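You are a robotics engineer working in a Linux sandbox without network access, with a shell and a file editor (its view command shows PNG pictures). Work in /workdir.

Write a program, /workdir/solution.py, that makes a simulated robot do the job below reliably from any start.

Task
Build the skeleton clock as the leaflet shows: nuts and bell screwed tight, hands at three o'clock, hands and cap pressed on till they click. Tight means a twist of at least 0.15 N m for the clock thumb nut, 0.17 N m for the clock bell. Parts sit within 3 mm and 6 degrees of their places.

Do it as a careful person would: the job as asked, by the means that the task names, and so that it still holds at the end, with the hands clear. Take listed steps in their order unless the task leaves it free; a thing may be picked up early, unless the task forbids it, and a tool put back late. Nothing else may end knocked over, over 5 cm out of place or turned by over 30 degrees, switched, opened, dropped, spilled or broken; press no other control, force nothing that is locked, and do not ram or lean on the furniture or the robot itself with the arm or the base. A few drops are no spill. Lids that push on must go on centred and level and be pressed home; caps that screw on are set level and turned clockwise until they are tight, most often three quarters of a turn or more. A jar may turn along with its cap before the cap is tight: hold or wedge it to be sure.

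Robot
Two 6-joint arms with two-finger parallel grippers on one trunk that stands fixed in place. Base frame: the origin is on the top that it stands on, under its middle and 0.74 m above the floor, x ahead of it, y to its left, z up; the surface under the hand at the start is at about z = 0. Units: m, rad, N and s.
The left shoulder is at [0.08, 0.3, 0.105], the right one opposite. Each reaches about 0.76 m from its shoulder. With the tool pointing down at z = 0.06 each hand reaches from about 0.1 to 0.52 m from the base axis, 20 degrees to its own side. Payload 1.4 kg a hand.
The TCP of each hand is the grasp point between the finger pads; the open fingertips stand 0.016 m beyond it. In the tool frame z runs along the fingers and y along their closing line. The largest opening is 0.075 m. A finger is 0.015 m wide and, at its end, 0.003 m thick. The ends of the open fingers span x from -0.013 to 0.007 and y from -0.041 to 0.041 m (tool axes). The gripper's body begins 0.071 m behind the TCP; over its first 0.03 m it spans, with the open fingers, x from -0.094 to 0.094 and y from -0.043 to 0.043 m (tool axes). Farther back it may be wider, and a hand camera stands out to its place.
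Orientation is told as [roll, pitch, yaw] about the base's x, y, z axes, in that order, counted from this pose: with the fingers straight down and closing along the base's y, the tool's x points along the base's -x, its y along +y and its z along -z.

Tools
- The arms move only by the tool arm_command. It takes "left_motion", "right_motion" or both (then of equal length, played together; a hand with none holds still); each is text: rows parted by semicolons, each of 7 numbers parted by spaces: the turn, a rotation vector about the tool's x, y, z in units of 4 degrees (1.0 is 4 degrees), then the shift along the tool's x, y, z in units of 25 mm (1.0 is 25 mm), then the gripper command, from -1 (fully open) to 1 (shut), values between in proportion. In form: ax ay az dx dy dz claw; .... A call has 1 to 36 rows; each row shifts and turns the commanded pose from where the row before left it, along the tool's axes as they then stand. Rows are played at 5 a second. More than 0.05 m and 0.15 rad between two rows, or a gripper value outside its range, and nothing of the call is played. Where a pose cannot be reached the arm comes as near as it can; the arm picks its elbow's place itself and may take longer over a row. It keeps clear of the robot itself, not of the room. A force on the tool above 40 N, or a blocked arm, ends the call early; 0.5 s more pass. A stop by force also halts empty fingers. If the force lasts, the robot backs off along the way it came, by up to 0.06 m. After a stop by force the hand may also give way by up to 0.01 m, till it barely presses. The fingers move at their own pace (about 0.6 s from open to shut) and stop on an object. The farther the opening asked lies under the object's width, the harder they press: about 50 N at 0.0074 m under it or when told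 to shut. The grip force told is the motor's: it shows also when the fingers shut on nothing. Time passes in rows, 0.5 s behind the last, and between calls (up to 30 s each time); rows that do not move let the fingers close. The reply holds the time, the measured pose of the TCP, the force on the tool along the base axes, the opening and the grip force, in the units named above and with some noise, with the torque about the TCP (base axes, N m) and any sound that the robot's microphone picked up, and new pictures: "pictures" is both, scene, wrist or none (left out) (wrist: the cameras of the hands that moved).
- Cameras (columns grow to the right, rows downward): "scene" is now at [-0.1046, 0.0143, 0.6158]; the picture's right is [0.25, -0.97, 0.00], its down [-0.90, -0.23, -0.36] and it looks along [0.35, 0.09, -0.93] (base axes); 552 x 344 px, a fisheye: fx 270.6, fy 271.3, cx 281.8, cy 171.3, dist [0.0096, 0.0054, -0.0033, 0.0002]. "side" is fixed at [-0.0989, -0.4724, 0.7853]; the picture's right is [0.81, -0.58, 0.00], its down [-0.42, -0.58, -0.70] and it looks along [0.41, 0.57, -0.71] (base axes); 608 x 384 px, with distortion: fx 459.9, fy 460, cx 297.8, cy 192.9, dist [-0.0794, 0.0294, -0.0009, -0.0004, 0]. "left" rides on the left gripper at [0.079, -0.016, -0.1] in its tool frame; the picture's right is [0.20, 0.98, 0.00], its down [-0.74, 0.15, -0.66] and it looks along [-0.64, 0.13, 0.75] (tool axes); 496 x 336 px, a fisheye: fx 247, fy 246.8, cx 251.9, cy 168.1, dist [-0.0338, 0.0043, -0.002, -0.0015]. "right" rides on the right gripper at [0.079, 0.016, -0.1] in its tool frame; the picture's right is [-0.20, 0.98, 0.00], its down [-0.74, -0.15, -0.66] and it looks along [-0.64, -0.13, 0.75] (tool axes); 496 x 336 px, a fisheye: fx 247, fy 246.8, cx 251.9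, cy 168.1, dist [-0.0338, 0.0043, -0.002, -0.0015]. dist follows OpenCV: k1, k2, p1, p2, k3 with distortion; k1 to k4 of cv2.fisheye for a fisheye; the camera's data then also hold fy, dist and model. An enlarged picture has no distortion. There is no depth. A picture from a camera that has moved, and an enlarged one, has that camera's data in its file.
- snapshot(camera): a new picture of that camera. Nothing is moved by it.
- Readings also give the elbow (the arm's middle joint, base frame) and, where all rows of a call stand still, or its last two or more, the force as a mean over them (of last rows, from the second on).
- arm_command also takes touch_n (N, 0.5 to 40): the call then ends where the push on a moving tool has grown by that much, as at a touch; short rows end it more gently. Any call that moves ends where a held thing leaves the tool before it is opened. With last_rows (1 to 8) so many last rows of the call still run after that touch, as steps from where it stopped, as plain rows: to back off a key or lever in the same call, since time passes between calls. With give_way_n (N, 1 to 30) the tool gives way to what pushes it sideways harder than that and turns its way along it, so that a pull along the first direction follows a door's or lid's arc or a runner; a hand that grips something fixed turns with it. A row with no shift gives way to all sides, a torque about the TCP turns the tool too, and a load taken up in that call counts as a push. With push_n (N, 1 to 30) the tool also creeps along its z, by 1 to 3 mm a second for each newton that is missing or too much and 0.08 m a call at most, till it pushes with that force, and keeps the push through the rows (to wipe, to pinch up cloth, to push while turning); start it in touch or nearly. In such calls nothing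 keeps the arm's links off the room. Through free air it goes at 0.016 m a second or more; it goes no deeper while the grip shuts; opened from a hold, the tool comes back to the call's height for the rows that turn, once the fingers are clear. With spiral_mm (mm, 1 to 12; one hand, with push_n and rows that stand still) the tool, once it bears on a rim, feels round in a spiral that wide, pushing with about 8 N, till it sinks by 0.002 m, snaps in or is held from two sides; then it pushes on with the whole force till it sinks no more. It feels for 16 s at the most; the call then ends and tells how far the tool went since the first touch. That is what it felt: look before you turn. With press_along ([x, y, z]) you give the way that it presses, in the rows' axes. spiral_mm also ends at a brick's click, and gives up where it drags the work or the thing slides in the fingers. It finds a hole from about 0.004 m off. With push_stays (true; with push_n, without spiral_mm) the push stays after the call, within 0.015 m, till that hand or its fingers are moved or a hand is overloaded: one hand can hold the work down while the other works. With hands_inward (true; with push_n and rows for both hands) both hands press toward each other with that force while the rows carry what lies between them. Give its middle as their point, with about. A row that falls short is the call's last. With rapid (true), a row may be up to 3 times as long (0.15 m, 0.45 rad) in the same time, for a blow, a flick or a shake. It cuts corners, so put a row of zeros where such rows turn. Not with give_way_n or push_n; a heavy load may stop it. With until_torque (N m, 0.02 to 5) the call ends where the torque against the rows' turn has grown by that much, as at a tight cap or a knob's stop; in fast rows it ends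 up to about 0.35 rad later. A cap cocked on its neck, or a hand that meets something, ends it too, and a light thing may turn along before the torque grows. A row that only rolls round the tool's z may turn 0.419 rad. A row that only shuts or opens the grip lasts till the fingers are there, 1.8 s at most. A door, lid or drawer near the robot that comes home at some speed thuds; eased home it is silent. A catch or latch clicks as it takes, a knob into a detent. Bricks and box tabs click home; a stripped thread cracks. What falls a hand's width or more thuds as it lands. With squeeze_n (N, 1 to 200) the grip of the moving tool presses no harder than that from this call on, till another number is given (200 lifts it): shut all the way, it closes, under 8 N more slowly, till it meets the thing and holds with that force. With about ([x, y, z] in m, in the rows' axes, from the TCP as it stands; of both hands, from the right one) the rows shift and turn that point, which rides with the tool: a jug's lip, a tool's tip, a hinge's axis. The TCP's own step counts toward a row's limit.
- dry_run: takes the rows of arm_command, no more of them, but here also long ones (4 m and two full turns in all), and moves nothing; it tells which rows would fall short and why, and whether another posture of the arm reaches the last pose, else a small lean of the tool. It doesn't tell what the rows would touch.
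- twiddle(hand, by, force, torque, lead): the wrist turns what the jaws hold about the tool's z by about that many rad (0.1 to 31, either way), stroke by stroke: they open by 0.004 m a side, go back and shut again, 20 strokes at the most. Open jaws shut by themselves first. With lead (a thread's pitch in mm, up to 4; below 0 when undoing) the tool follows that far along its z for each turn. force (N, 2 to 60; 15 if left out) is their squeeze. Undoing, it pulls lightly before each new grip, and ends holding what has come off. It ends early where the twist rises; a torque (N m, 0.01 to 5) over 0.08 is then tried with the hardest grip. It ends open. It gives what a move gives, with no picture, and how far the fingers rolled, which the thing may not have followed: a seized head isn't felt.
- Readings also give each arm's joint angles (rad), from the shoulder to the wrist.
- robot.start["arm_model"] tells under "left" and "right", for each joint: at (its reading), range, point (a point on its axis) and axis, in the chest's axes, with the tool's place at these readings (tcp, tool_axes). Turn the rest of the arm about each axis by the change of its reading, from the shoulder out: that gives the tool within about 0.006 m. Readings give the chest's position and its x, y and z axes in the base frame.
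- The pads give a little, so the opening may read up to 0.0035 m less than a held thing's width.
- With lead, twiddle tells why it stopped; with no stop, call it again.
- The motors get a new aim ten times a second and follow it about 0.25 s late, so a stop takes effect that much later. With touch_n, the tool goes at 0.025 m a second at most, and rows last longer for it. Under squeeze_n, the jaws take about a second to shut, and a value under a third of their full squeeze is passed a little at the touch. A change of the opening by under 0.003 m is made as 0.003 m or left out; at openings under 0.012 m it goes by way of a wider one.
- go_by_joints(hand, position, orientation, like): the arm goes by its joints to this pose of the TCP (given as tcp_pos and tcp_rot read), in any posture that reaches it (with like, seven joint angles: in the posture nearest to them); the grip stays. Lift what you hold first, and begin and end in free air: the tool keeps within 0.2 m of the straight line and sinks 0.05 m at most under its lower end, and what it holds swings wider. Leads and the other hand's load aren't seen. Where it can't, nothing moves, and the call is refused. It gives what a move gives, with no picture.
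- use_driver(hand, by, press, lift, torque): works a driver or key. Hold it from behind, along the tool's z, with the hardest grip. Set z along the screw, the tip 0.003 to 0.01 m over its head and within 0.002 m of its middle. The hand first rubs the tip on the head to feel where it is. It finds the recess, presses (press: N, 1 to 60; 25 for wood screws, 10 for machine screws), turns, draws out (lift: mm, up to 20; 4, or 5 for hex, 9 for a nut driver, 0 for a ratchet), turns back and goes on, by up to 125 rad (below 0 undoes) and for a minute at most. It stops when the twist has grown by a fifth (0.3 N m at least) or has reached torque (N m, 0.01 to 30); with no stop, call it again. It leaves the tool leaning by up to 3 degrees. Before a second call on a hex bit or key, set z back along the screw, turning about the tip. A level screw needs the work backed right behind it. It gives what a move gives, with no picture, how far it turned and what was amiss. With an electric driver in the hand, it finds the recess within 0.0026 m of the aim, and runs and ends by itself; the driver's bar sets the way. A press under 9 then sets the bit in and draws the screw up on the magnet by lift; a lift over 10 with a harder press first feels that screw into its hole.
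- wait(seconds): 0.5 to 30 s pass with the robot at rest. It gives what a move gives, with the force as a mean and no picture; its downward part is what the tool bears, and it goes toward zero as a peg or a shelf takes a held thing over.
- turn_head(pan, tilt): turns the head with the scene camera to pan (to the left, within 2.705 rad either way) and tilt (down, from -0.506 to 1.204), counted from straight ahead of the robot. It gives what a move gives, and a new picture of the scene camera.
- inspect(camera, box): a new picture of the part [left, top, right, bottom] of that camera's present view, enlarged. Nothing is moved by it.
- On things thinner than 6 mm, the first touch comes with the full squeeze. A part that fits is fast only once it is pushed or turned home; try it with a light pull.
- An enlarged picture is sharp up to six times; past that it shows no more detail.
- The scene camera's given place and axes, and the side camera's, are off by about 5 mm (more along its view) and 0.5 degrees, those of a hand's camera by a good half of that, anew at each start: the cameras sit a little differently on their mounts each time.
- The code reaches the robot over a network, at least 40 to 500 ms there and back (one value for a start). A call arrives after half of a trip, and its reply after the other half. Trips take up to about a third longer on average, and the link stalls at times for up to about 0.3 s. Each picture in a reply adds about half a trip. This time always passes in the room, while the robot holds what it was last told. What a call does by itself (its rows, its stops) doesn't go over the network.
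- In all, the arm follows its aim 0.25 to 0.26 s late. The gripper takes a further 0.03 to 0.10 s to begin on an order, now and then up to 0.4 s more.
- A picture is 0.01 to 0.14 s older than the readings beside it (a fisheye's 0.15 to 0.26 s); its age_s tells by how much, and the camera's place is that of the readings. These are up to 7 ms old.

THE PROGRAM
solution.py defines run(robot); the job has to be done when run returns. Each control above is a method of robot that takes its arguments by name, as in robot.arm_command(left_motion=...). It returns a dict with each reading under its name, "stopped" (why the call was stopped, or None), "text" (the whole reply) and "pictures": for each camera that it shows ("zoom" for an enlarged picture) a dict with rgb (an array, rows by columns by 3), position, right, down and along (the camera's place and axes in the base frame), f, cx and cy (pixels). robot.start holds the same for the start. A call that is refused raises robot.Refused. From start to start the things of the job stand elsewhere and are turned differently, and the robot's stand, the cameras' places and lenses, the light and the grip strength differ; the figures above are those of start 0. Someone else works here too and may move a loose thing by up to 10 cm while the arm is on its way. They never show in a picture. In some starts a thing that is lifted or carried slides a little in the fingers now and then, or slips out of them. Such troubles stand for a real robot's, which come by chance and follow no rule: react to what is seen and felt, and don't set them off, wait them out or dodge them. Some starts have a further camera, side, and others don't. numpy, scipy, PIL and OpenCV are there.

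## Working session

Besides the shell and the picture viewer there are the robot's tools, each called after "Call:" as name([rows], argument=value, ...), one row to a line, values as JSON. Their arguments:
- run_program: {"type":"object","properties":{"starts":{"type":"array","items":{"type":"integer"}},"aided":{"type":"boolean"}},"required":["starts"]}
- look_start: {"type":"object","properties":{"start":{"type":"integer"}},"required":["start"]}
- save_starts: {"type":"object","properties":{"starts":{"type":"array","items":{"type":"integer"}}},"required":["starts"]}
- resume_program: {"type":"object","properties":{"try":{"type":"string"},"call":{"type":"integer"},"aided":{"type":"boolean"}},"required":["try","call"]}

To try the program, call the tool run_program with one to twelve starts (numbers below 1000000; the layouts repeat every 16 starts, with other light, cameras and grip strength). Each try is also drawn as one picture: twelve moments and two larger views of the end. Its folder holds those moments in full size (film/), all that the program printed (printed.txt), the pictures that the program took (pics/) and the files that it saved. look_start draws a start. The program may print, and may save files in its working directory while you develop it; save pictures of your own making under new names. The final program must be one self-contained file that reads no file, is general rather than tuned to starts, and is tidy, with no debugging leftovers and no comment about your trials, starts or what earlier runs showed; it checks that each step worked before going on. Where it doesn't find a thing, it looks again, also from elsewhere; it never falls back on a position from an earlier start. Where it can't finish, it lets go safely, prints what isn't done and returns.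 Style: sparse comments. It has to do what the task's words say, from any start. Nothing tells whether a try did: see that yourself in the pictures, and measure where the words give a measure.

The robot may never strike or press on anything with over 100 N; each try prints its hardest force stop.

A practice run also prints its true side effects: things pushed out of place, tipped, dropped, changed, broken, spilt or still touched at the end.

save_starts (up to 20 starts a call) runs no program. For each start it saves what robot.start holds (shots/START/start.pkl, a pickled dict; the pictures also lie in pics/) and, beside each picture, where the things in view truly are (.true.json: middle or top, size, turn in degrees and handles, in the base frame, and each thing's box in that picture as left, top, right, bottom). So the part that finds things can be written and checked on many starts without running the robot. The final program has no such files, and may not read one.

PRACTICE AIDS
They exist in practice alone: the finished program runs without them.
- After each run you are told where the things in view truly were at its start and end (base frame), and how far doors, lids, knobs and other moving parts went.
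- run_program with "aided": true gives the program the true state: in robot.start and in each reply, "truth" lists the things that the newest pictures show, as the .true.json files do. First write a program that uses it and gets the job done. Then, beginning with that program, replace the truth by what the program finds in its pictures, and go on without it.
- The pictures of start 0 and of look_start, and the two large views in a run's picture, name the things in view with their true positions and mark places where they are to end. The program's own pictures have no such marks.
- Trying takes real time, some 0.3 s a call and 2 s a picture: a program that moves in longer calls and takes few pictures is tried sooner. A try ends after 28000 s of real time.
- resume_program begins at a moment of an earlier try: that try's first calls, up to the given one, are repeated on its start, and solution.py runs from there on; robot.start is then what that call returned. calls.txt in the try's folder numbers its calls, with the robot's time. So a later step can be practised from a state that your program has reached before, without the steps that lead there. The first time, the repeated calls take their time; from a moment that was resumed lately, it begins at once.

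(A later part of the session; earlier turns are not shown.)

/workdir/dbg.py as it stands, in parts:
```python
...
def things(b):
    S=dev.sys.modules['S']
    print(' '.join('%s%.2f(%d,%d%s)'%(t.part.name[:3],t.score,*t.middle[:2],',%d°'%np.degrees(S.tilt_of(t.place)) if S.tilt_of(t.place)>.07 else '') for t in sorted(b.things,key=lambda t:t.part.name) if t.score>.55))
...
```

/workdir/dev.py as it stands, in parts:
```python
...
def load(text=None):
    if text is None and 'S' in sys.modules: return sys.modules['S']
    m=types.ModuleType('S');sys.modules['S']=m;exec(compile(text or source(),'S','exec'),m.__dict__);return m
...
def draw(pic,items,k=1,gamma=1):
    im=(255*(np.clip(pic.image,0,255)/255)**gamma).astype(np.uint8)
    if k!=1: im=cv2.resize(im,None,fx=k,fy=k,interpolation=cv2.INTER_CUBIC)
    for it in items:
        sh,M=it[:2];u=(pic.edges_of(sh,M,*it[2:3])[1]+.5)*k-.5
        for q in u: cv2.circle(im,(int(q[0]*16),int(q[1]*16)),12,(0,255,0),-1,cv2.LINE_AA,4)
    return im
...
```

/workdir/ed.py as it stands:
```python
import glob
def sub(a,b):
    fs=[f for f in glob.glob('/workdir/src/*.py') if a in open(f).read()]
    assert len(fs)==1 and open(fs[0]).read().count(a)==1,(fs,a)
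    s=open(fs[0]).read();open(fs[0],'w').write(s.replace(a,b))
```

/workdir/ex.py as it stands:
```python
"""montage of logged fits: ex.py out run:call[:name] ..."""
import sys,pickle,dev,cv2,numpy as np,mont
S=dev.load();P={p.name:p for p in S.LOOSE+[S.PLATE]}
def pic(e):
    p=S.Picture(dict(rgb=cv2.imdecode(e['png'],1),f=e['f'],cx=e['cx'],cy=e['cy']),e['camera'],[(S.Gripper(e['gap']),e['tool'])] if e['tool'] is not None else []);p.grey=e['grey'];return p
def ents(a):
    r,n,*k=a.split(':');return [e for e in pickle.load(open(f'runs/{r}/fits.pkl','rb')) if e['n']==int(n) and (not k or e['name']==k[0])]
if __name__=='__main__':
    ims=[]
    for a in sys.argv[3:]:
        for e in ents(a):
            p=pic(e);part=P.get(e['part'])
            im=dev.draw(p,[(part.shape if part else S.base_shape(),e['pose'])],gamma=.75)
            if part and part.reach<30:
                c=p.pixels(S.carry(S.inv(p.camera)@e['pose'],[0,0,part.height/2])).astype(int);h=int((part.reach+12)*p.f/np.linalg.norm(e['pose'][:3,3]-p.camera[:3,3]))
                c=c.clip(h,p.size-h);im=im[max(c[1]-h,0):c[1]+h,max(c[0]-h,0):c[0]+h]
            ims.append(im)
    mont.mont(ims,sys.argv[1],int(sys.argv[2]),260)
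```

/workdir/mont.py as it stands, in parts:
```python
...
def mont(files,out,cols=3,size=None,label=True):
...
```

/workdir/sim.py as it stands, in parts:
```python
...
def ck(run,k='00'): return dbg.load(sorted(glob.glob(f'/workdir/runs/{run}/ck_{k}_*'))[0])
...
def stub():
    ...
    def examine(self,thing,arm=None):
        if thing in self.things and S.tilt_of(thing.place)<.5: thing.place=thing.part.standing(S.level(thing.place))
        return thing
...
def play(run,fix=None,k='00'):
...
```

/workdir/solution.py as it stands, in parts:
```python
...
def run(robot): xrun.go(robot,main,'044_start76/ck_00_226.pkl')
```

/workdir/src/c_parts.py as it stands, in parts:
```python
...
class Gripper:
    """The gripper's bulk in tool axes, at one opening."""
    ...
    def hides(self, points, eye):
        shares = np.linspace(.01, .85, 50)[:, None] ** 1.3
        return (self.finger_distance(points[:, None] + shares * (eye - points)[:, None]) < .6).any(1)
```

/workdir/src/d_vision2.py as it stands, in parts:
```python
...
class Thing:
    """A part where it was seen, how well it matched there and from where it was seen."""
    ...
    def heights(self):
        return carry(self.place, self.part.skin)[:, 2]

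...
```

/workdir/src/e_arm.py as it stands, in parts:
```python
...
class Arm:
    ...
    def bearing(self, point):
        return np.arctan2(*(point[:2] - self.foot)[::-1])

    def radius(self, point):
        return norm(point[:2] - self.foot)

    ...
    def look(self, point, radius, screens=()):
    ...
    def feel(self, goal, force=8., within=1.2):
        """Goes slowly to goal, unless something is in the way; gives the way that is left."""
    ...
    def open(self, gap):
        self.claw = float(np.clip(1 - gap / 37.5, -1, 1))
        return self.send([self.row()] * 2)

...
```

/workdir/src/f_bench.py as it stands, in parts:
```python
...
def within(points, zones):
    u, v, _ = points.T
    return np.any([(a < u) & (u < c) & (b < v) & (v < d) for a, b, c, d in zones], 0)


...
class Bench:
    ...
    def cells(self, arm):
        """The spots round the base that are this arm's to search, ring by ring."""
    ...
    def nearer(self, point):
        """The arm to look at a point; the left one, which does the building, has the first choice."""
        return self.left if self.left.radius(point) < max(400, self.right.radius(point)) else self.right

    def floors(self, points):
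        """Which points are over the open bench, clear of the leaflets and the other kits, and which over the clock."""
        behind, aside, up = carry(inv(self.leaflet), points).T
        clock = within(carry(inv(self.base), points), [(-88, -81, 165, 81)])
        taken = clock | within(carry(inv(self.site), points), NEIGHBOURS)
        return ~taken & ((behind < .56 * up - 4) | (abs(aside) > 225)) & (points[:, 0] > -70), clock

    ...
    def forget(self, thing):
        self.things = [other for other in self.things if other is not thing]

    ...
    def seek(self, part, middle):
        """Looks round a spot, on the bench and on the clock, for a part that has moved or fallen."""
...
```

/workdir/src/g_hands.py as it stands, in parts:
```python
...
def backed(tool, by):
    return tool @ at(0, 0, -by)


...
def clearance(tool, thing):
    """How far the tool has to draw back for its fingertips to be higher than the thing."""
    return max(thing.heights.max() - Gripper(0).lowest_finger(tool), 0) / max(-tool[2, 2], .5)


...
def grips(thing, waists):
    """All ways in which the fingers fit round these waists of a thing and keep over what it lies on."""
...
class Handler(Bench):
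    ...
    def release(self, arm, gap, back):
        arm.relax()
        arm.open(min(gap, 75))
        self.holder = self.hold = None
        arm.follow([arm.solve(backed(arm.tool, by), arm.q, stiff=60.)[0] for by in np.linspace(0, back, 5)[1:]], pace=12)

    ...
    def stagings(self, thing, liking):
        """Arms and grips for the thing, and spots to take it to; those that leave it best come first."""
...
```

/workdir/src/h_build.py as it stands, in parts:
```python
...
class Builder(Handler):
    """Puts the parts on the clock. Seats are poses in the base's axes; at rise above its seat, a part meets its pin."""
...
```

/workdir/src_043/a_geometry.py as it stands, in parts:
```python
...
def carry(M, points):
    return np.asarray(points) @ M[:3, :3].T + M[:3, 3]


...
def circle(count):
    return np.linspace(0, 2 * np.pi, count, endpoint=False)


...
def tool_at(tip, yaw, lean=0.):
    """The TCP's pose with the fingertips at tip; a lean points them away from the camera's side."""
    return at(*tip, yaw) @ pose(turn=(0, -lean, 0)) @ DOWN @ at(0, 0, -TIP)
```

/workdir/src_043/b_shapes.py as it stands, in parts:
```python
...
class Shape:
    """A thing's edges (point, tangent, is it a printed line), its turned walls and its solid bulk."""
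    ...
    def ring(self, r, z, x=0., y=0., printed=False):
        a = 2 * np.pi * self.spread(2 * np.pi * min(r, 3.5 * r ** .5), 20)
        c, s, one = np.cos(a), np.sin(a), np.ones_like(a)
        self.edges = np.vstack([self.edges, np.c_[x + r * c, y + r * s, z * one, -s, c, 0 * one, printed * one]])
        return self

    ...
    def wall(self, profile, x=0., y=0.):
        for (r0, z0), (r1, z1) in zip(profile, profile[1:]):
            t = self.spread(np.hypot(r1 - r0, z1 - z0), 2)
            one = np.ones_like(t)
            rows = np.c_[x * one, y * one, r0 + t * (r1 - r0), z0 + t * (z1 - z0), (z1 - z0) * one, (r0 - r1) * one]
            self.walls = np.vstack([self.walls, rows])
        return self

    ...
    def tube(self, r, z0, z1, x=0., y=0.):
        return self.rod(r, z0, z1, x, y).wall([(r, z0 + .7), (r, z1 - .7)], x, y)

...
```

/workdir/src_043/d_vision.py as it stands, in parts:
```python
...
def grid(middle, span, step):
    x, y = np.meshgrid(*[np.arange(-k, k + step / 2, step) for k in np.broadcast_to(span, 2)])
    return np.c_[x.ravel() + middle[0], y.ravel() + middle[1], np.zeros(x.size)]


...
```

View /workdir/v/a.png

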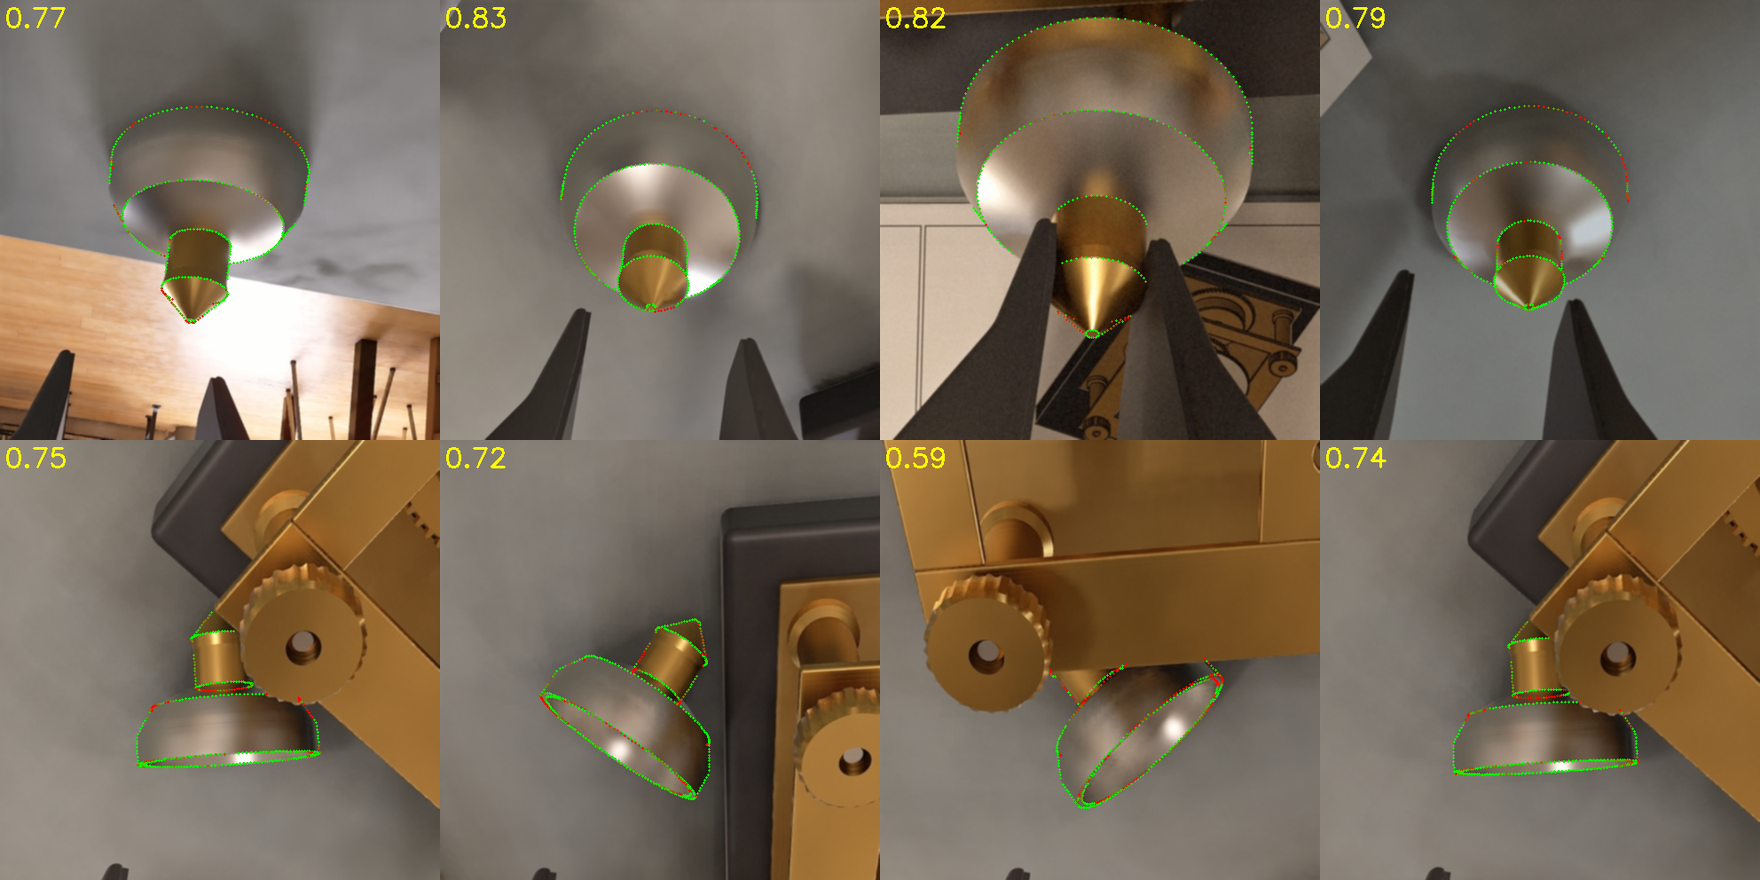

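```bash
cd /workdir; f=runs/044_start79/out.txt; grep "checkpoint" $f | awk '{printf "%s:%s ",$3,$4}'; echo; sed -n '/checkpoint 14/,$p' $f | grep -v "_base\|_hold\|_locate\|turned z" | cut -c1-150 | head -120
```

```text
00:188 01:224 02:254 03:284 04:315 05:351 06:382 07:410 08:444 09:555 10:597 11:721 12:854 13:970 14:1098 15:1199 16:1265 17:1314 18:1346 19:1381 
== checkpoint 14 1098 t=2141 cpu=186
plan bell [403. 647.  25.] 0.8 tilt 1 merit 0.73
pick left bell [403. 647.  25.] tilt 1 waist 0 lean 0.32 merit 0.98
   1112 shut tip [402.9 648.3 29.9] lag [-4.0 17.0 4.5] F [3.9 2.4 5.7] M [0.01 0.23 0.09] gap 15.4 
   miss [ 5.97 -6.99 29.54] [-0.49  0.37 -1.5 ]
   miss [ 1.92  0.31 27.11] [ 0.34 -0.03 -0.36]
   miss [-0.09  0.66 23.75] [0.29 0.2  0.19]
   miss [-0.54  0.67 23.48] [-0.06  0.15 -0.08]
   miss [ 0.53 -0.57 23.28] [0.03 0.11 0.18]
   miss [-0.59 -0.2  21.8 ] [-0.13 -0.01 -0.29]
   miss [-0.44  1.48 13.31] [ 0.19 -0.23 -0.29]
   1129 entered 7.7 tip [426.3 234.0 85.2] lag [-2.2 8.7 1.9] F [-0.6 -0.2 2.2] M [0.08 0.04 -0.01] gap 15.4 
   1135_seated bell 0.82/338 [0.4 0.5 -0.0 0.1 -0.5 -0.0] tilt0
   1192 tighten 0.09 tip [426.0 233.3 42.6] lag [-3.3 2.8 -0.3] F [-9.5 1.6 -0.1] M [-0.29 -0.08 0.18] gap 50.1 
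   1193 tighten 0.09 tip [425.9 233.1 42.5] lag [-3.3 3.1 -0.4] F [-7.2 0.4 0.1] M [-0.02 -0.09 0.40] gap 50.1 
   1194 tighten 0.09 tip [425.9 233.0 42.4] lag [-3.2 3.3 -0.5] F [-8.9 0.6 0.0] M [0.01 -0.08 0.39] gap 50.1 
   1199_seated bell 0.81/343 [0.4 0.3 -0.9 0.1 0.1 -0.0] tilt0
== checkpoint 15 1199 t=2336 cpu=194
plan dial [ 411. -147.   12.] 0.84 tilt 11 merit 0.0
   bare [130.   5.   0.] 2453 0.001
pick right dial [ 411. -147.   12.] tilt 11 waist 0 lean 0.55 merit 0.63
   1218 shut tip [414.6 -148.3 19.2] lag [1.9 -3.1 -2.3] F [-5.7 -3.8 -0.6] M [0.04 -0.01 0.02] gap 18.8 
put [130.   5.   0.] tilt 0 lean 0.73 merit 0.75
   1224 set down tip [130.4 8.6 16.5] lag [0.0 0.0 0.0] F [-0.5 -1.0 -0.6] M [0.04 0.02 0.02] gap 18.8 stopped in row 3 (right hand): the force
   TRUE 1225 l clock face [129   6   9] tilt 1 yaw 163.0
plan dial [131.   8.  10.] 1.0 tilt 0 merit 0.75
pick left dial [131.   8.  10.] tilt 0 waist 0 lean 0.10 merit 0.80
   1242 shut tip [128.2 5.7 16.9] lag [8.6 -16.3 -1.9] F [-0.5 3.7 1.5] M [-0.09 -0.04 -0.03] gap 19.9 
   miss [ 0.47 -4.34 48.02] [0.27 0.79 2.43]
   miss [ 0.26  0.61 45.91] [ 0.61 -0.41  1.19]
   miss [-0.36  0.21 42.47] [ 0.12 -0.05 -0.05]
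   miss [ 0.59  0.17 34.05] [-0.02  0.1  -0.03]
   1254 entered 7.0 tip [294.3 233.2 111.5] lag [0.9 3.9 -0.7] F [-0.4 -0.9 1.7] M [0.03 0.08 0.10] gap 19.9 
   miss [ 0.54  0.16 13.16] [-0.16 -0.03 -0.04]
   miss [-0.27  0.27  8.18] [-0.06  0.02 -0.03]
   miss [-0.36  0.26  0.32] [-0.06  0.06 -0.05]
   1260 entered 5.7 tip [293.2 232.6 77.8] lag [0.0 0.3 -0.0] F [0.5 0.4 4.0] M [-0.05 -0.05 0.00] gap 19.9 stopped in row 4 (left hand): the force 
   miss [-0.38  0.23  0.34] [-0.02  0.06 -0.05]
   TRUE 1262 l clock face [295 230  74] tilt 0 yaw -90.0
   1265_seated dial 0.92/460 [-0.2 0.3 0.3 -0.0 0.0 -0.0] tilt0
== checkpoint 16 1265 t=2438 cpu=207
plan hour hand [252. -55.   8.] 0.88 tilt 2 merit 0.62
pick left hour hand [252. -55.   8.] tilt 2 waist 0 lean 0.10 merit 0.66
   1279 shut tip [251.2 -52.7 7.6] lag [-0.7 -0.8 1.3] F [-2.7 4.7 2.6] M [-0.05 -0.07 0.03] gap 14.6 
   miss [ 0.09  3.46 38.75] [0.13 0.33 0.11]
   miss [-0.22 -4.78 33.78] [ 0.21  0.46 -0.62]
   miss [-0.14 -0.24 31.76] [-0.14 -0.19 -0.39]
   miss [ 0.24  0.14 20.81] [-0.13 -0.48 -0.37]
   1290 entered 8.2 tip [294.7 233.3 107.3] lag [-0.1 -1.1 2.0] F [0.6 -0.3 1.8] M [0.04 0.09 0.03] gap 14.6 
   miss [ 0.64 -0.46  1.09] [-0.27 -0.22  0.04]
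   TRUE 1293 rt hour hand [295 219  90] tilt 0 yaw -89.0
   1296_seated hour h 0.83/206 [-0.2 -0.3 0.3 -0.6 0.0 1.2] tilt0
   1306 pressed 10 None tip [295.2 231.6 93.9] lag [-0.5 -0.1 -0.4] F [1.6 -0.2 11.4] M [0.03 0.02 0.04] gap 7.3 
   1307 pressed 15 None tip [295.2 231.9 93.2] lag [-0.6 -0.4 -1.1] F [2.7 -0.6 15.8] M [0.10 0.15 -0.02] gap 7.3 
   EVENT 1308 snap  [293. 227. 109.]
   1308 pressed 20 snap tip [295.4 231.8 92.2] lag [-0.6 -0.4 -2.1] F [2.4 -0.3 20.0] M [0.13 0.16 0.02] gap 7.3 
   1314_seated hour h 0.74/208 [-0.0 0.2 0.8 0.3 0.5 -0.2] tilt1
== checkpoint 17 1314 t=2507 cpu=213
plan minute hand [218.  81.   5.] 0.9 tilt 2 merit 0.76
pick left minute hand [218.  81.   5.] tilt 2 waist 0 lean 0.10 merit 0.97
   1324 shut tip [215.8 80.7 4.4] lag [-1.8 -2.0 -6.8] F [2.6 -2.9 3.2] M [0.10 -0.03 0.04] gap 14.3 
   miss [-0.84  0.26 20.3 ] [0.48 0.62 1.18]
   miss [-1.58  0.57 23.34] [ 0.08 -0.39 -0.05]
   miss [-0.07 -0.16 22.83] [ 0.18 -0.31  1.36]
   miss [ 0.36 -0.76 20.3 ] [ 0.01  0.09 -0.15]
   miss [ 0.34 -0.09 21.6 ] [ 0.38 -0.17  0.5 ]
   miss [-0.26  0.19 10.69] [-0.3   0.45  0.34]
   1339 entered 8.3 tip [294.0 233.0 106.1] lag [-2.2 -0.2 -6.3] F [0.9 -0.9 2.6] M [0.04 0.09 0.09] gap 14.0 
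   miss [0.45 0.22 0.12] [-0.27 -0.22  0.23]
   EVENT 1342 snap  [293. 228. 111.]
   1346_seated minute 0.73/233 [0.3 -0.1 -0.8 0.0 -0.2 0.3] tilt0
== checkpoint 18 1346 t=2549 cpu=219
plan cap [190. -58.  10.] 0.94 tilt 0 merit 0.56
pick left cap [190. -58.  10.] tilt 0 waist 0 lean -0.20 merit 0.93
   1359 shut tip [186.9 -57.8 8.7] lag [2.1 -0.8 -6.4] F [0.8 -0.3 2.3] M [0.05 -0.07 -0.04] gap 12.9 
   miss [ 4.68 -1.04 10.5 ] [ 0.28 -1.04  0.79]
   miss [-2.47 -0.29 14.19] [-0.71  1.3  -0.27]
   miss [ 0.18 -0.69 10.63] [ 0.45 -0.1   0.12]
   miss [-0.77 -0.   11.  ] [-0.3  -0.02 -0.19]
   miss [-0.55 -0.6  11.14] [ 0.06 -0.32  0.35]
   miss [ 0.28  0.25 11.83] [0.2  0.5  0.11]
   miss [-0.47 -0.45  1.46] [ 0.23  0.05 -0.31]
   1376 entered 7.5 tip [295.4 235.9 106.8] lag [-0.3 3.7 -6.2] F [-1.4 -1.3 3.6] M [0.00 0.05 0.09] gap 12.9 
   EVENT 1377 snap  [290. 232. 121.]
   1381_seated cap 0.92/121 [0.3 0.1 1.3 -1.0 0.6 0.0] tilt1
== checkpoint 19 1381 t=2601 cpu=227
BUILT
```

```bash
cd /workdir; cp -r src src_044; python - <<'E'
from ed import sub
sub('''    s = Shape(.8).ring(26.2, 0).wall([(26.2, 0), (25.7, 7), (21.3, 13.6)]).ring(21.1, 14.1).rod(25.4, 0, 7).rod(20.9, 0, 14)
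    s.ring(8.05, 19.1).tube(8.05, 19.1, 29).ring(8.5, 32.2).rod(8.2, 29, 32.3).rod(5, 32, 35)
    return s.wall([(8.5, 32.2), (1, 40.2)]).ring(1, 40.2).rod(.9, 32, 40)''',
'''    s = Shape(.8).ring(25.95, 0).ring(24.3, 0).wall([(25.95, 0), (25.5, 8), (21, 15)]).ring(20.95, 15)
    s.rod(25.2, 0, 8).rod(20.7, 0, 15).ring(8, 20).tube(8, 20, 30).ring(8.5, 33).rod(7.9, 15, 33).rod(5, 33, 36)
    return s.wall([(8.5, 33), (1, 41)]).ring(1, 41).rod(.9, 33, 41)''')
sub("[(16.5, 26, 22), (52, 4)], 'steel', (15, 14))","[(16.5, 27, 23), (52, 5)], 'steel', (15, 15))")
sub("(BELL, at(130, 0, 20), 21)","(BELL, at(130, 0, 19), 22)")
sub('''    def viewpoints(self, arm, point):
''','''    def in_sight(self, point, eye):
        """Whether the leaflet, and for a point beside it the clock, leave the view from eye free."""
        behind, aside, up = carry(inv(self.leaflet), [eye, point]).T
        depths, (eye, point) = behind - .56 * up, carry(inv(self.base), [eye, point])
        if depths[1] > 6 and abs(np.interp(0, depths, aside)) < 224:
            return False
        return within(point[None], [PLINTH])[0] or not self.clock.hides(point[None], eye)[0]

    def viewpoints(self, arm, point):
''')
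sub('''                if arm.radius(goal[:3, 3]) < 160 or any(norm(ray - other) < .33 for other in rays):
                    continue
''','''                if (arm.radius(goal[:3, 3]) < 160 or any(norm(ray - other) < .33 for other in rays)
                        or not self.in_sight(point, (goal @ arm.eye)[:3, 3])):
                    continue
''')
sub("clock = within(carry(inv(self.base), points), [(-88, -81, 165, 81)])","clock = within(carry(inv(self.base), points), [PLINTH])")
sub("RACKS = [","PLINTH = -88, -81, 165, 81\nRACKS = [")
sub("                return arm.look(point, radius)\n","                return arm.look(point, radius, [(self.clock, self.base)])\n")
sub("pictures = [arm.look(thing.middle, part.reach + 30) for _ in islice(goals, 3)]","pictures = [arm.look(thing.middle, part.reach + 30, [(self.clock, self.base)]) for _ in islice(goals, 3)]")
sub("picture = arm.look(thing.middle, part.reach + span + 6)","picture = arm.look(thing.middle, part.reach + span + 6, [(self.clock, self.base)] * (thing in self.things))")
sub('''        things.append(((scores - .35) @ [fit.count for fit in fits], Thing(part, place, np.sort(scores)[-2:].mean())))''',
'''        counts = np.array([fit.count for fit in fits])
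        things.append(((scores - .35) @ counts, Thing(part, place, np.sort(scores[counts >= counts.max() / 2])[-2:].mean())))''')
sub('''def grips(thing, waists):
    """All ways in which the fingers fit round these waists of a thing and keep over what it lies on."""
    part, found, bottom = thing.part, [], thing.heights.min()
''','''def grips(thing, waists, fine=False):
    """All ways in which the fingers fit round these waists of a thing and keep over what it lies on."""
    part, found, bottom = thing.part, [], thing.heights.min()
    ways, leans = (circle(48), np.arange(-1, 1.11, .05)) if fine else (WAYS, LEANS)
''')
sub("if part is PLATE else first + WAYS):","if part is PLATE else first + ways):")
sub("for lean in LEANS if abs(y) < .3 else ():","for lean in leans if abs(y) < .3 else ():")
sub('''        ways = {arm: grips(thing, thing.part.waists) for arm in sorted((self.left, self.right), key=lambda arm: arm.radius(thing.middle))}
''','''        arms = sorted((self.left, self.right), key=lambda arm: arm.radius(thing.middle))
        ways = {arm: grips(thing, thing.part.waists, self.cramped > 0) for arm in arms if arm.radius(thing.middle) < 740}
''')
sub('''    def stage(self, thing, seat):
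''','''    def blocker(self, thing, liking):
        """A loose part without which the thing could be taken."""
        others = [other for other in self.things if other is not thing and other.part is not PLATE and other.sure]
        for other in sorted(others, key=lambda other: norm(other.middle - thing.middle))[:3]:
            other.sure = False
            free = norm(other.middle - thing.middle) < 200 and any(self.stagings(thing, liking))
            other.sure = True
            if free:
                return other
        return None

    def nudge(self, thing):
        """Pushes a thing that can't be gripped toward open room with the shut fingers."""
        arm, middle, low = self.nearer(thing.middle), thing.middle, thing.heights.min()
        points, cloud, best = carry(thing.place, thing.part.skin), self.cloud(arm, thing), (0., None, None)
        walls = cKDTree(cloud[cloud[:, 2] > low + 6][:, :2])
        for way in circle(16):
            push = np.array([np.cos(way), np.sin(way), 0])
            rooms = np.array([min(walls.query((points + by * push)[:, :2])[0].min(), 35) for by in (0, 12, 24, 36)])
            end = middle + 50 * push
            gain = 6 + rooms[-1] - rooms[0] - .3 * (max(arm.radius(end), 450) - max(arm.radius(middle), 450))
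            if rooms.min() < rooms[0] - 2 or gain < best[0] or not np.any(self.floors(end[None])):
                continue
            tip = middle * (1, 1, 0) + (low + 5) * UP - (((middle - points) @ push).max() + 12) * push
            for turn, lean in product((0, .7, -.7, 1.4, -1.4), (.1, .45, -.25, .75)):
                tool = tool_at(tip, arm.bearing(tip) + turn, lean)
                merit = gain * min(self.merit(arm, tool, backed(tool, clearance(tool, thing) + 12), 0, np.vstack([cloud, points])),
                                   self.merit(arm, at(*48 * push) @ tool, tool, 0, cloud))
                if merit > best[0]:
                    best = merit, tool, push
        merit, tool, push = best
        print('nudge', thing.part.name, middle.round(), 'merit %.1f' % merit, push)  #DBG
        if merit:
            self.use(arm)
            arm.open(0)
            self.go(arm, backed(tool, clearance(tool, thing) + 12), then=[tool])
            if arm.feel(tool) < 4:
                arm.feel(at(*48 * push) @ tool, 12, 4)
            self.release(arm, 0, clearance(tool, thing) + 12)
            arm.open(40)
            self.forget(thing)
            self.seek(thing.part, middle + 36 * push)

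    def stage(self, thing, seat, onward=True):
''')
sub('''        self.barred, self.cramped = (), self.cramped + 1
        self.examine(thing)
        raise Trouble''','''        other = onward and self.cramped and self.blocker(thing, liking)
        self.barred, self.cramped = (), self.cramped + 1
        if other and self.cramped % 2 == 0:
            return self.stage(other, seat, False)
        thing = self.examine(thing)
        if thing and self.cramped > 2 and part is not PLATE:
            self.nudge(thing)
        raise Trouble''')
E
cat > a4.py <<'E'
import sim,numpy as np,time,sys
S=sim.S;sim.stub();S.Builder.search=lambda *a:False
def fix76(b): b.things.append(S.Thing(S.PILLAR,S.at(645,368,0)))
import ex
def fix78(b):
    b.things=[t for t in b.things if t.part is not S.BELL]+[S.Thing(S.BELL,ex.ents('044_start78:1316')[0]['pose'])]
def one(a):
    t=time.time();return sim.play(*a)+' %.0fs'%(time.time()-t)
from multiprocessing import Pool
for l in Pool(2).map(one,[('044_start76',fix76,'08'),('044_start77',None),('044_start78',fix78,'14')],1): print(l)
E
export OMP_NUM_THREADS=1 OPENBLAS_NUM_THREADS=1; time timeout 550 python a4.py
```

```text
044_start76 pil:L1.00/.46 put6 L.18/.86 | fro:L.25/.75 | thu:L.18/.94 sw35 | thu:L-.20/.84 sw35 | thu:L.10/.89 sw35 | thu:R-.35/.79 put L-.05/.88 sw35 | bel:L.25/.96 sw35 sw14 | dia:R.32/.96 Trying again: there is no clear way. R.32/.73 put11 L.10/.98 | hou:R.25/.92 put6 L.18/.75 | min:R.10/.97 put L.18/.87 | cap:R-.20/.97 put L-.20/.94 48s
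044_start77 bar:Trying again: there is no way to take the barrel. L.60/.40 put L-.05/1.00 | bra:L.25/.98 | cop:L.10/.95 | esc:L-.20/.80 | anc:L-.05/.93 | pil:L.18/.96 | pil:L.18/.94 | pil:L.18/.97 | pil:L.40/.98 | fro:L.10/.96 | thu:L.10/.98 sw35 | thu:L.10/.93 sw35 | thu:L.10/.95 sw35 | thu:L-.05/.59 sw35 | bel:L.18/.85 sw35 sw14 | dia:R.25/.86 Trying again: there is no clear way. R.25/.94 put L.10/.97 | hou:L.10/.94 | min:L.32/.99 | cap:L-.48/.64 57s
044_start78 bel:R-.05/.94 put129 R.68/.51 put56 R-.05/.74 put23 L.18/.96 sw35 | dia:R.40/.97 put6 L.10/.97 | hou:R.10/.97 put L.10/.64 | min:R.10/.93 put L.18/.54 | cap:FAIL Lost('the cap is not to be found') 44s
real	1m31.799s
user	2m22.799s
sys	0m4.746s
```

```bash
cd /workdir; grep -B1 "checkpoint 00" runs/044_start78/out.txt | cut -c1-600; grep "examine cap" runs/044_start78/out.txt | uniq | head; cat > a5.py <<'E'
import sim,numpy as np,time,sys,glob,cv2,mont
S=sim.S
def one(run):
    b=sim.ck(run);b.things=[t for t in b.things if t.part is S.PLATE]
    G=S.grid((320,100),(400,650),8)+10*S.UP;seen=np.zeros(len(G),int);n=0;none=0
    for arm in b.left,b.right:
        arm.gap=75
        for spot in b.cells(arm):
            goal=next(b.viewpoints(arm,spot),None)
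            if goal is None: none+=1;continue
            n+=1;eye=(goal@arm.eye)[:3,3];idx=np.where(np.linalg.norm((G-spot)[:,:2],axis=1)<90)[0]
            hid=S.Gripper(75).hides(S.carry(S.inv(goal),G[idx]),arm.eye[:3,3])
            for i,h in zip(idx,hid): seen[i]+= (not h) and b.in_sight(G[i],eye)
    u,v,_=S.carry(S.inv(b.site),G).T
    ok=b.floors(G)[0]&(u>-310)&(u<380)&(v>-420)&(v<480)&(np.minimum(np.linalg.norm(G[:,:2]-b.left.foot,axis=1),np.linalg.norm(G[:,:2]-b.right.foot,axis=1))<620)
    im=np.where(ok[:,None],np.array([[255,0,0],[200,200,0],[0,160,0]])[np.minimum(seen,2)],60).astype(np.uint8).reshape(-1,101,3)
    im=cv2.resize(im.transpose(1,0,2)[::-1,::-1],None,fx=3,fy=3,interpolation=0).copy();cv2.putText(im,f'{run[-2:]} {n} {none}',(5,20),0,.6,(255,255,255),2)
    return im
from multiprocessing import Pool
ims=Pool(2).map(one,[d[5:] for d in sorted(glob.glob('runs/04[234]_*'))])
cv2.imwrite('v/a.png',np.vstack([np.hstack(ims[i:i+4]) for i in range(0,16,4)])[...,::-1])
E
export OMP_NUM_THREADS=1 OPENBLAS_NUM_THREADS=1; time timeout 550 python a5.py
```

```text
anc0.90(459,513) bar0.99(358,241) bel0.79(569,357) bra1.05(465,211) cop1.05(142,184) dia0.92(437,-307,7°) esc1.04(146,292) fro0.94(382,-116) hou0.92(264,-283) min0.87(318,-273) pil0.88(168,-29) pil0.86(287,463) pil0.86(283,411) pil0.75(155,458,179°) thu0.94(112,-190) thu0.91(229,-114) thu0.91(187,-125) thu0.90(249,-42)
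== checkpoint 00 186 t=315 cpu=113
   0186_examine cap 0.36/0 [6.3 0.5 -3.5 3.6 -3.9 -0.0] tilt5
real	0m17.536s
user	0m33.947s
sys	0m0.417s
```

View /workdir/v/a.png

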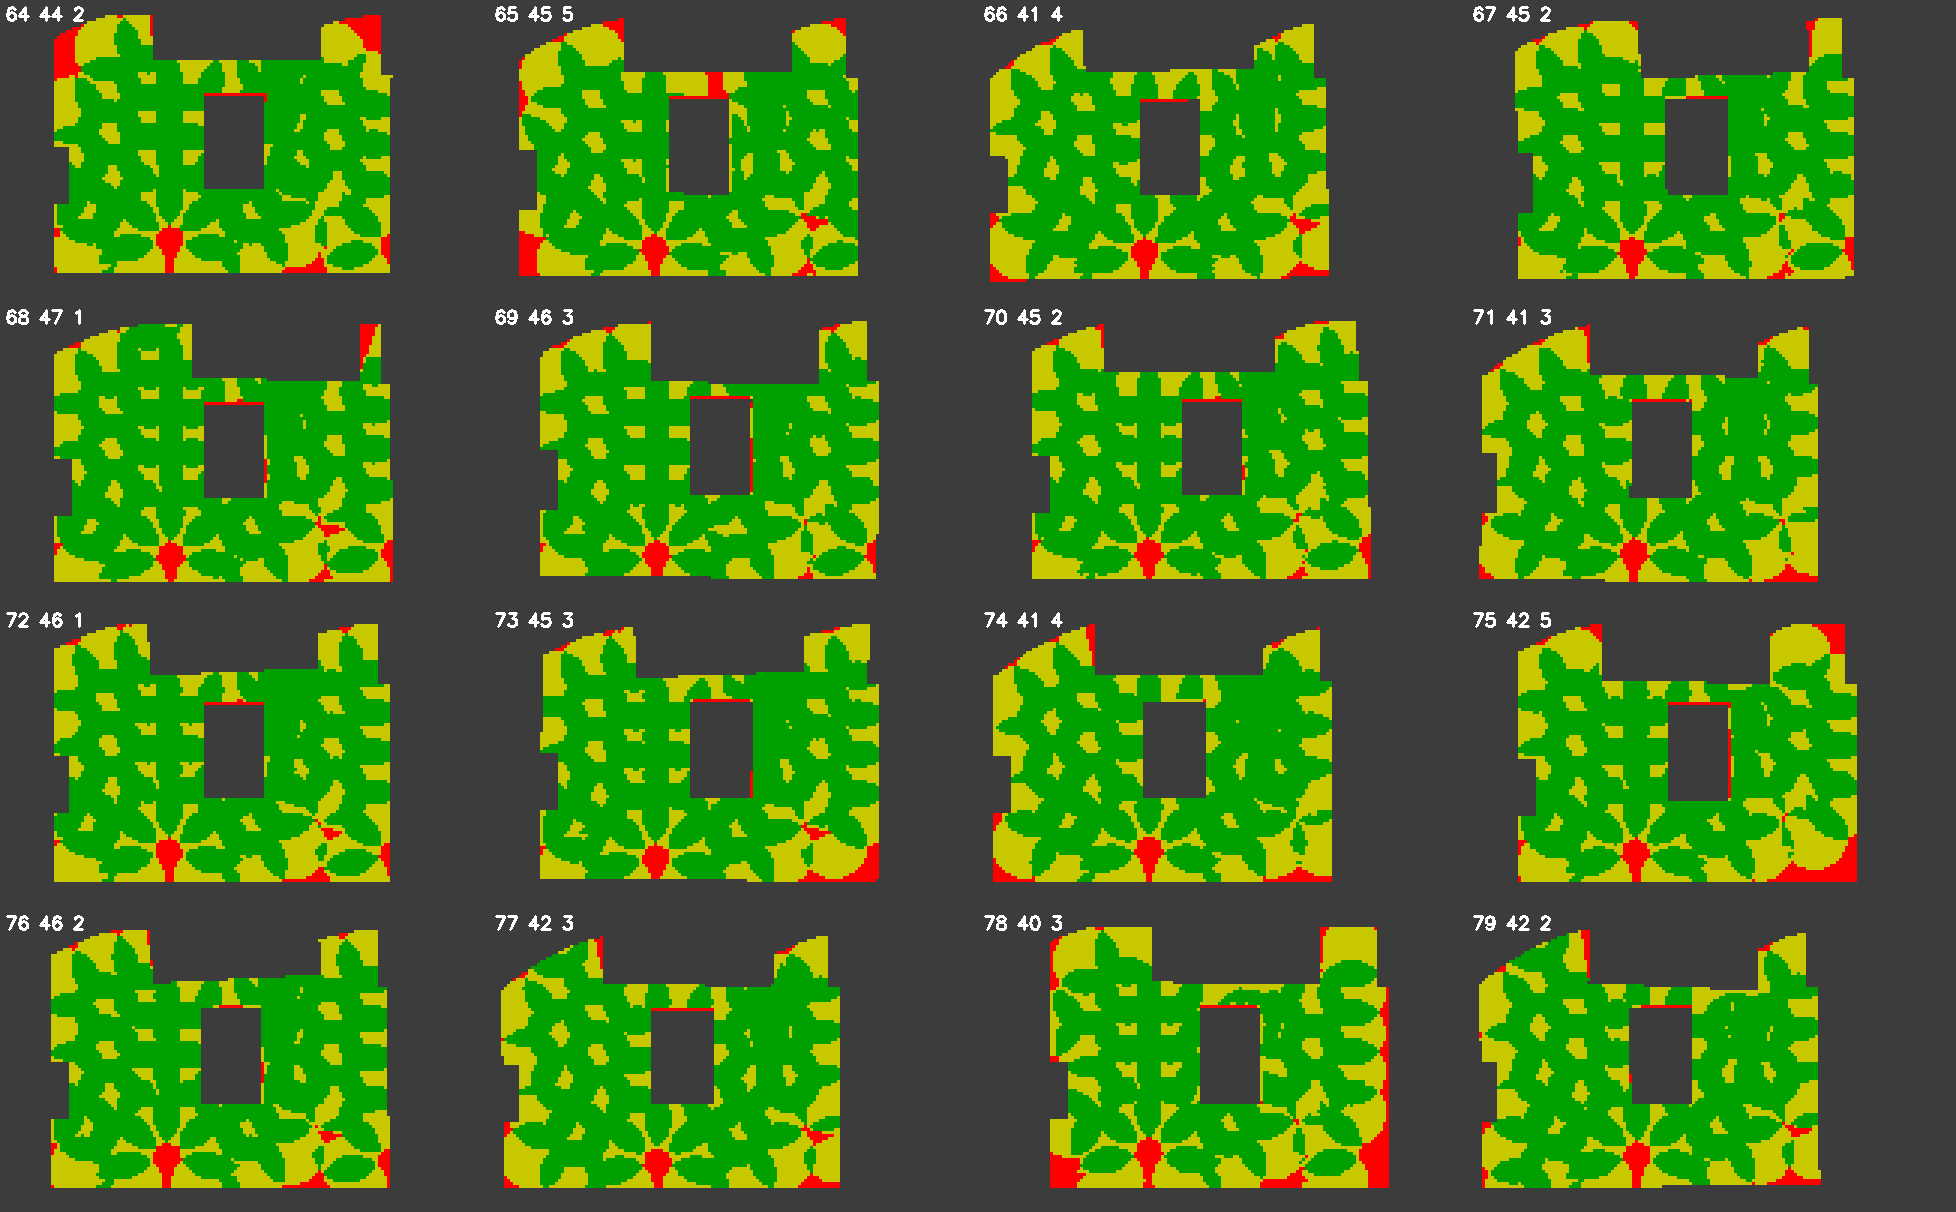

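```bash
cd /workdir; cat > a2.py <<'E'
import sim,ex,dev,pickle,mont,numpy as np,cv2,dbg
S=sim.S
b=sim.ck('044_start78');print([(g.part.name,g.middle.round(),round(g.score,2)) for g in b.ghosts],b.site[:3,3])
L=pickle.load(open('runs/044_start78/fits.pkl','rb'))
ims=[]
for e in L:
    if e['name']=='tile' and e['spot'][1]<0:
        im=dev.draw(ex.pic(e),[],gamma=.7);cv2.putText(im,'%d %d'%tuple(e['spot'][:2]),(5,30),0,1,(255,255,0),2);ims.append(im)
mont.mont(ims,'v/a.png',5,340)
E
python a2.py
```

```text
[('cap', array([ 380., -265.,    7.]), np.float64(0.52))] [292.87  77.72  25.  ]
```

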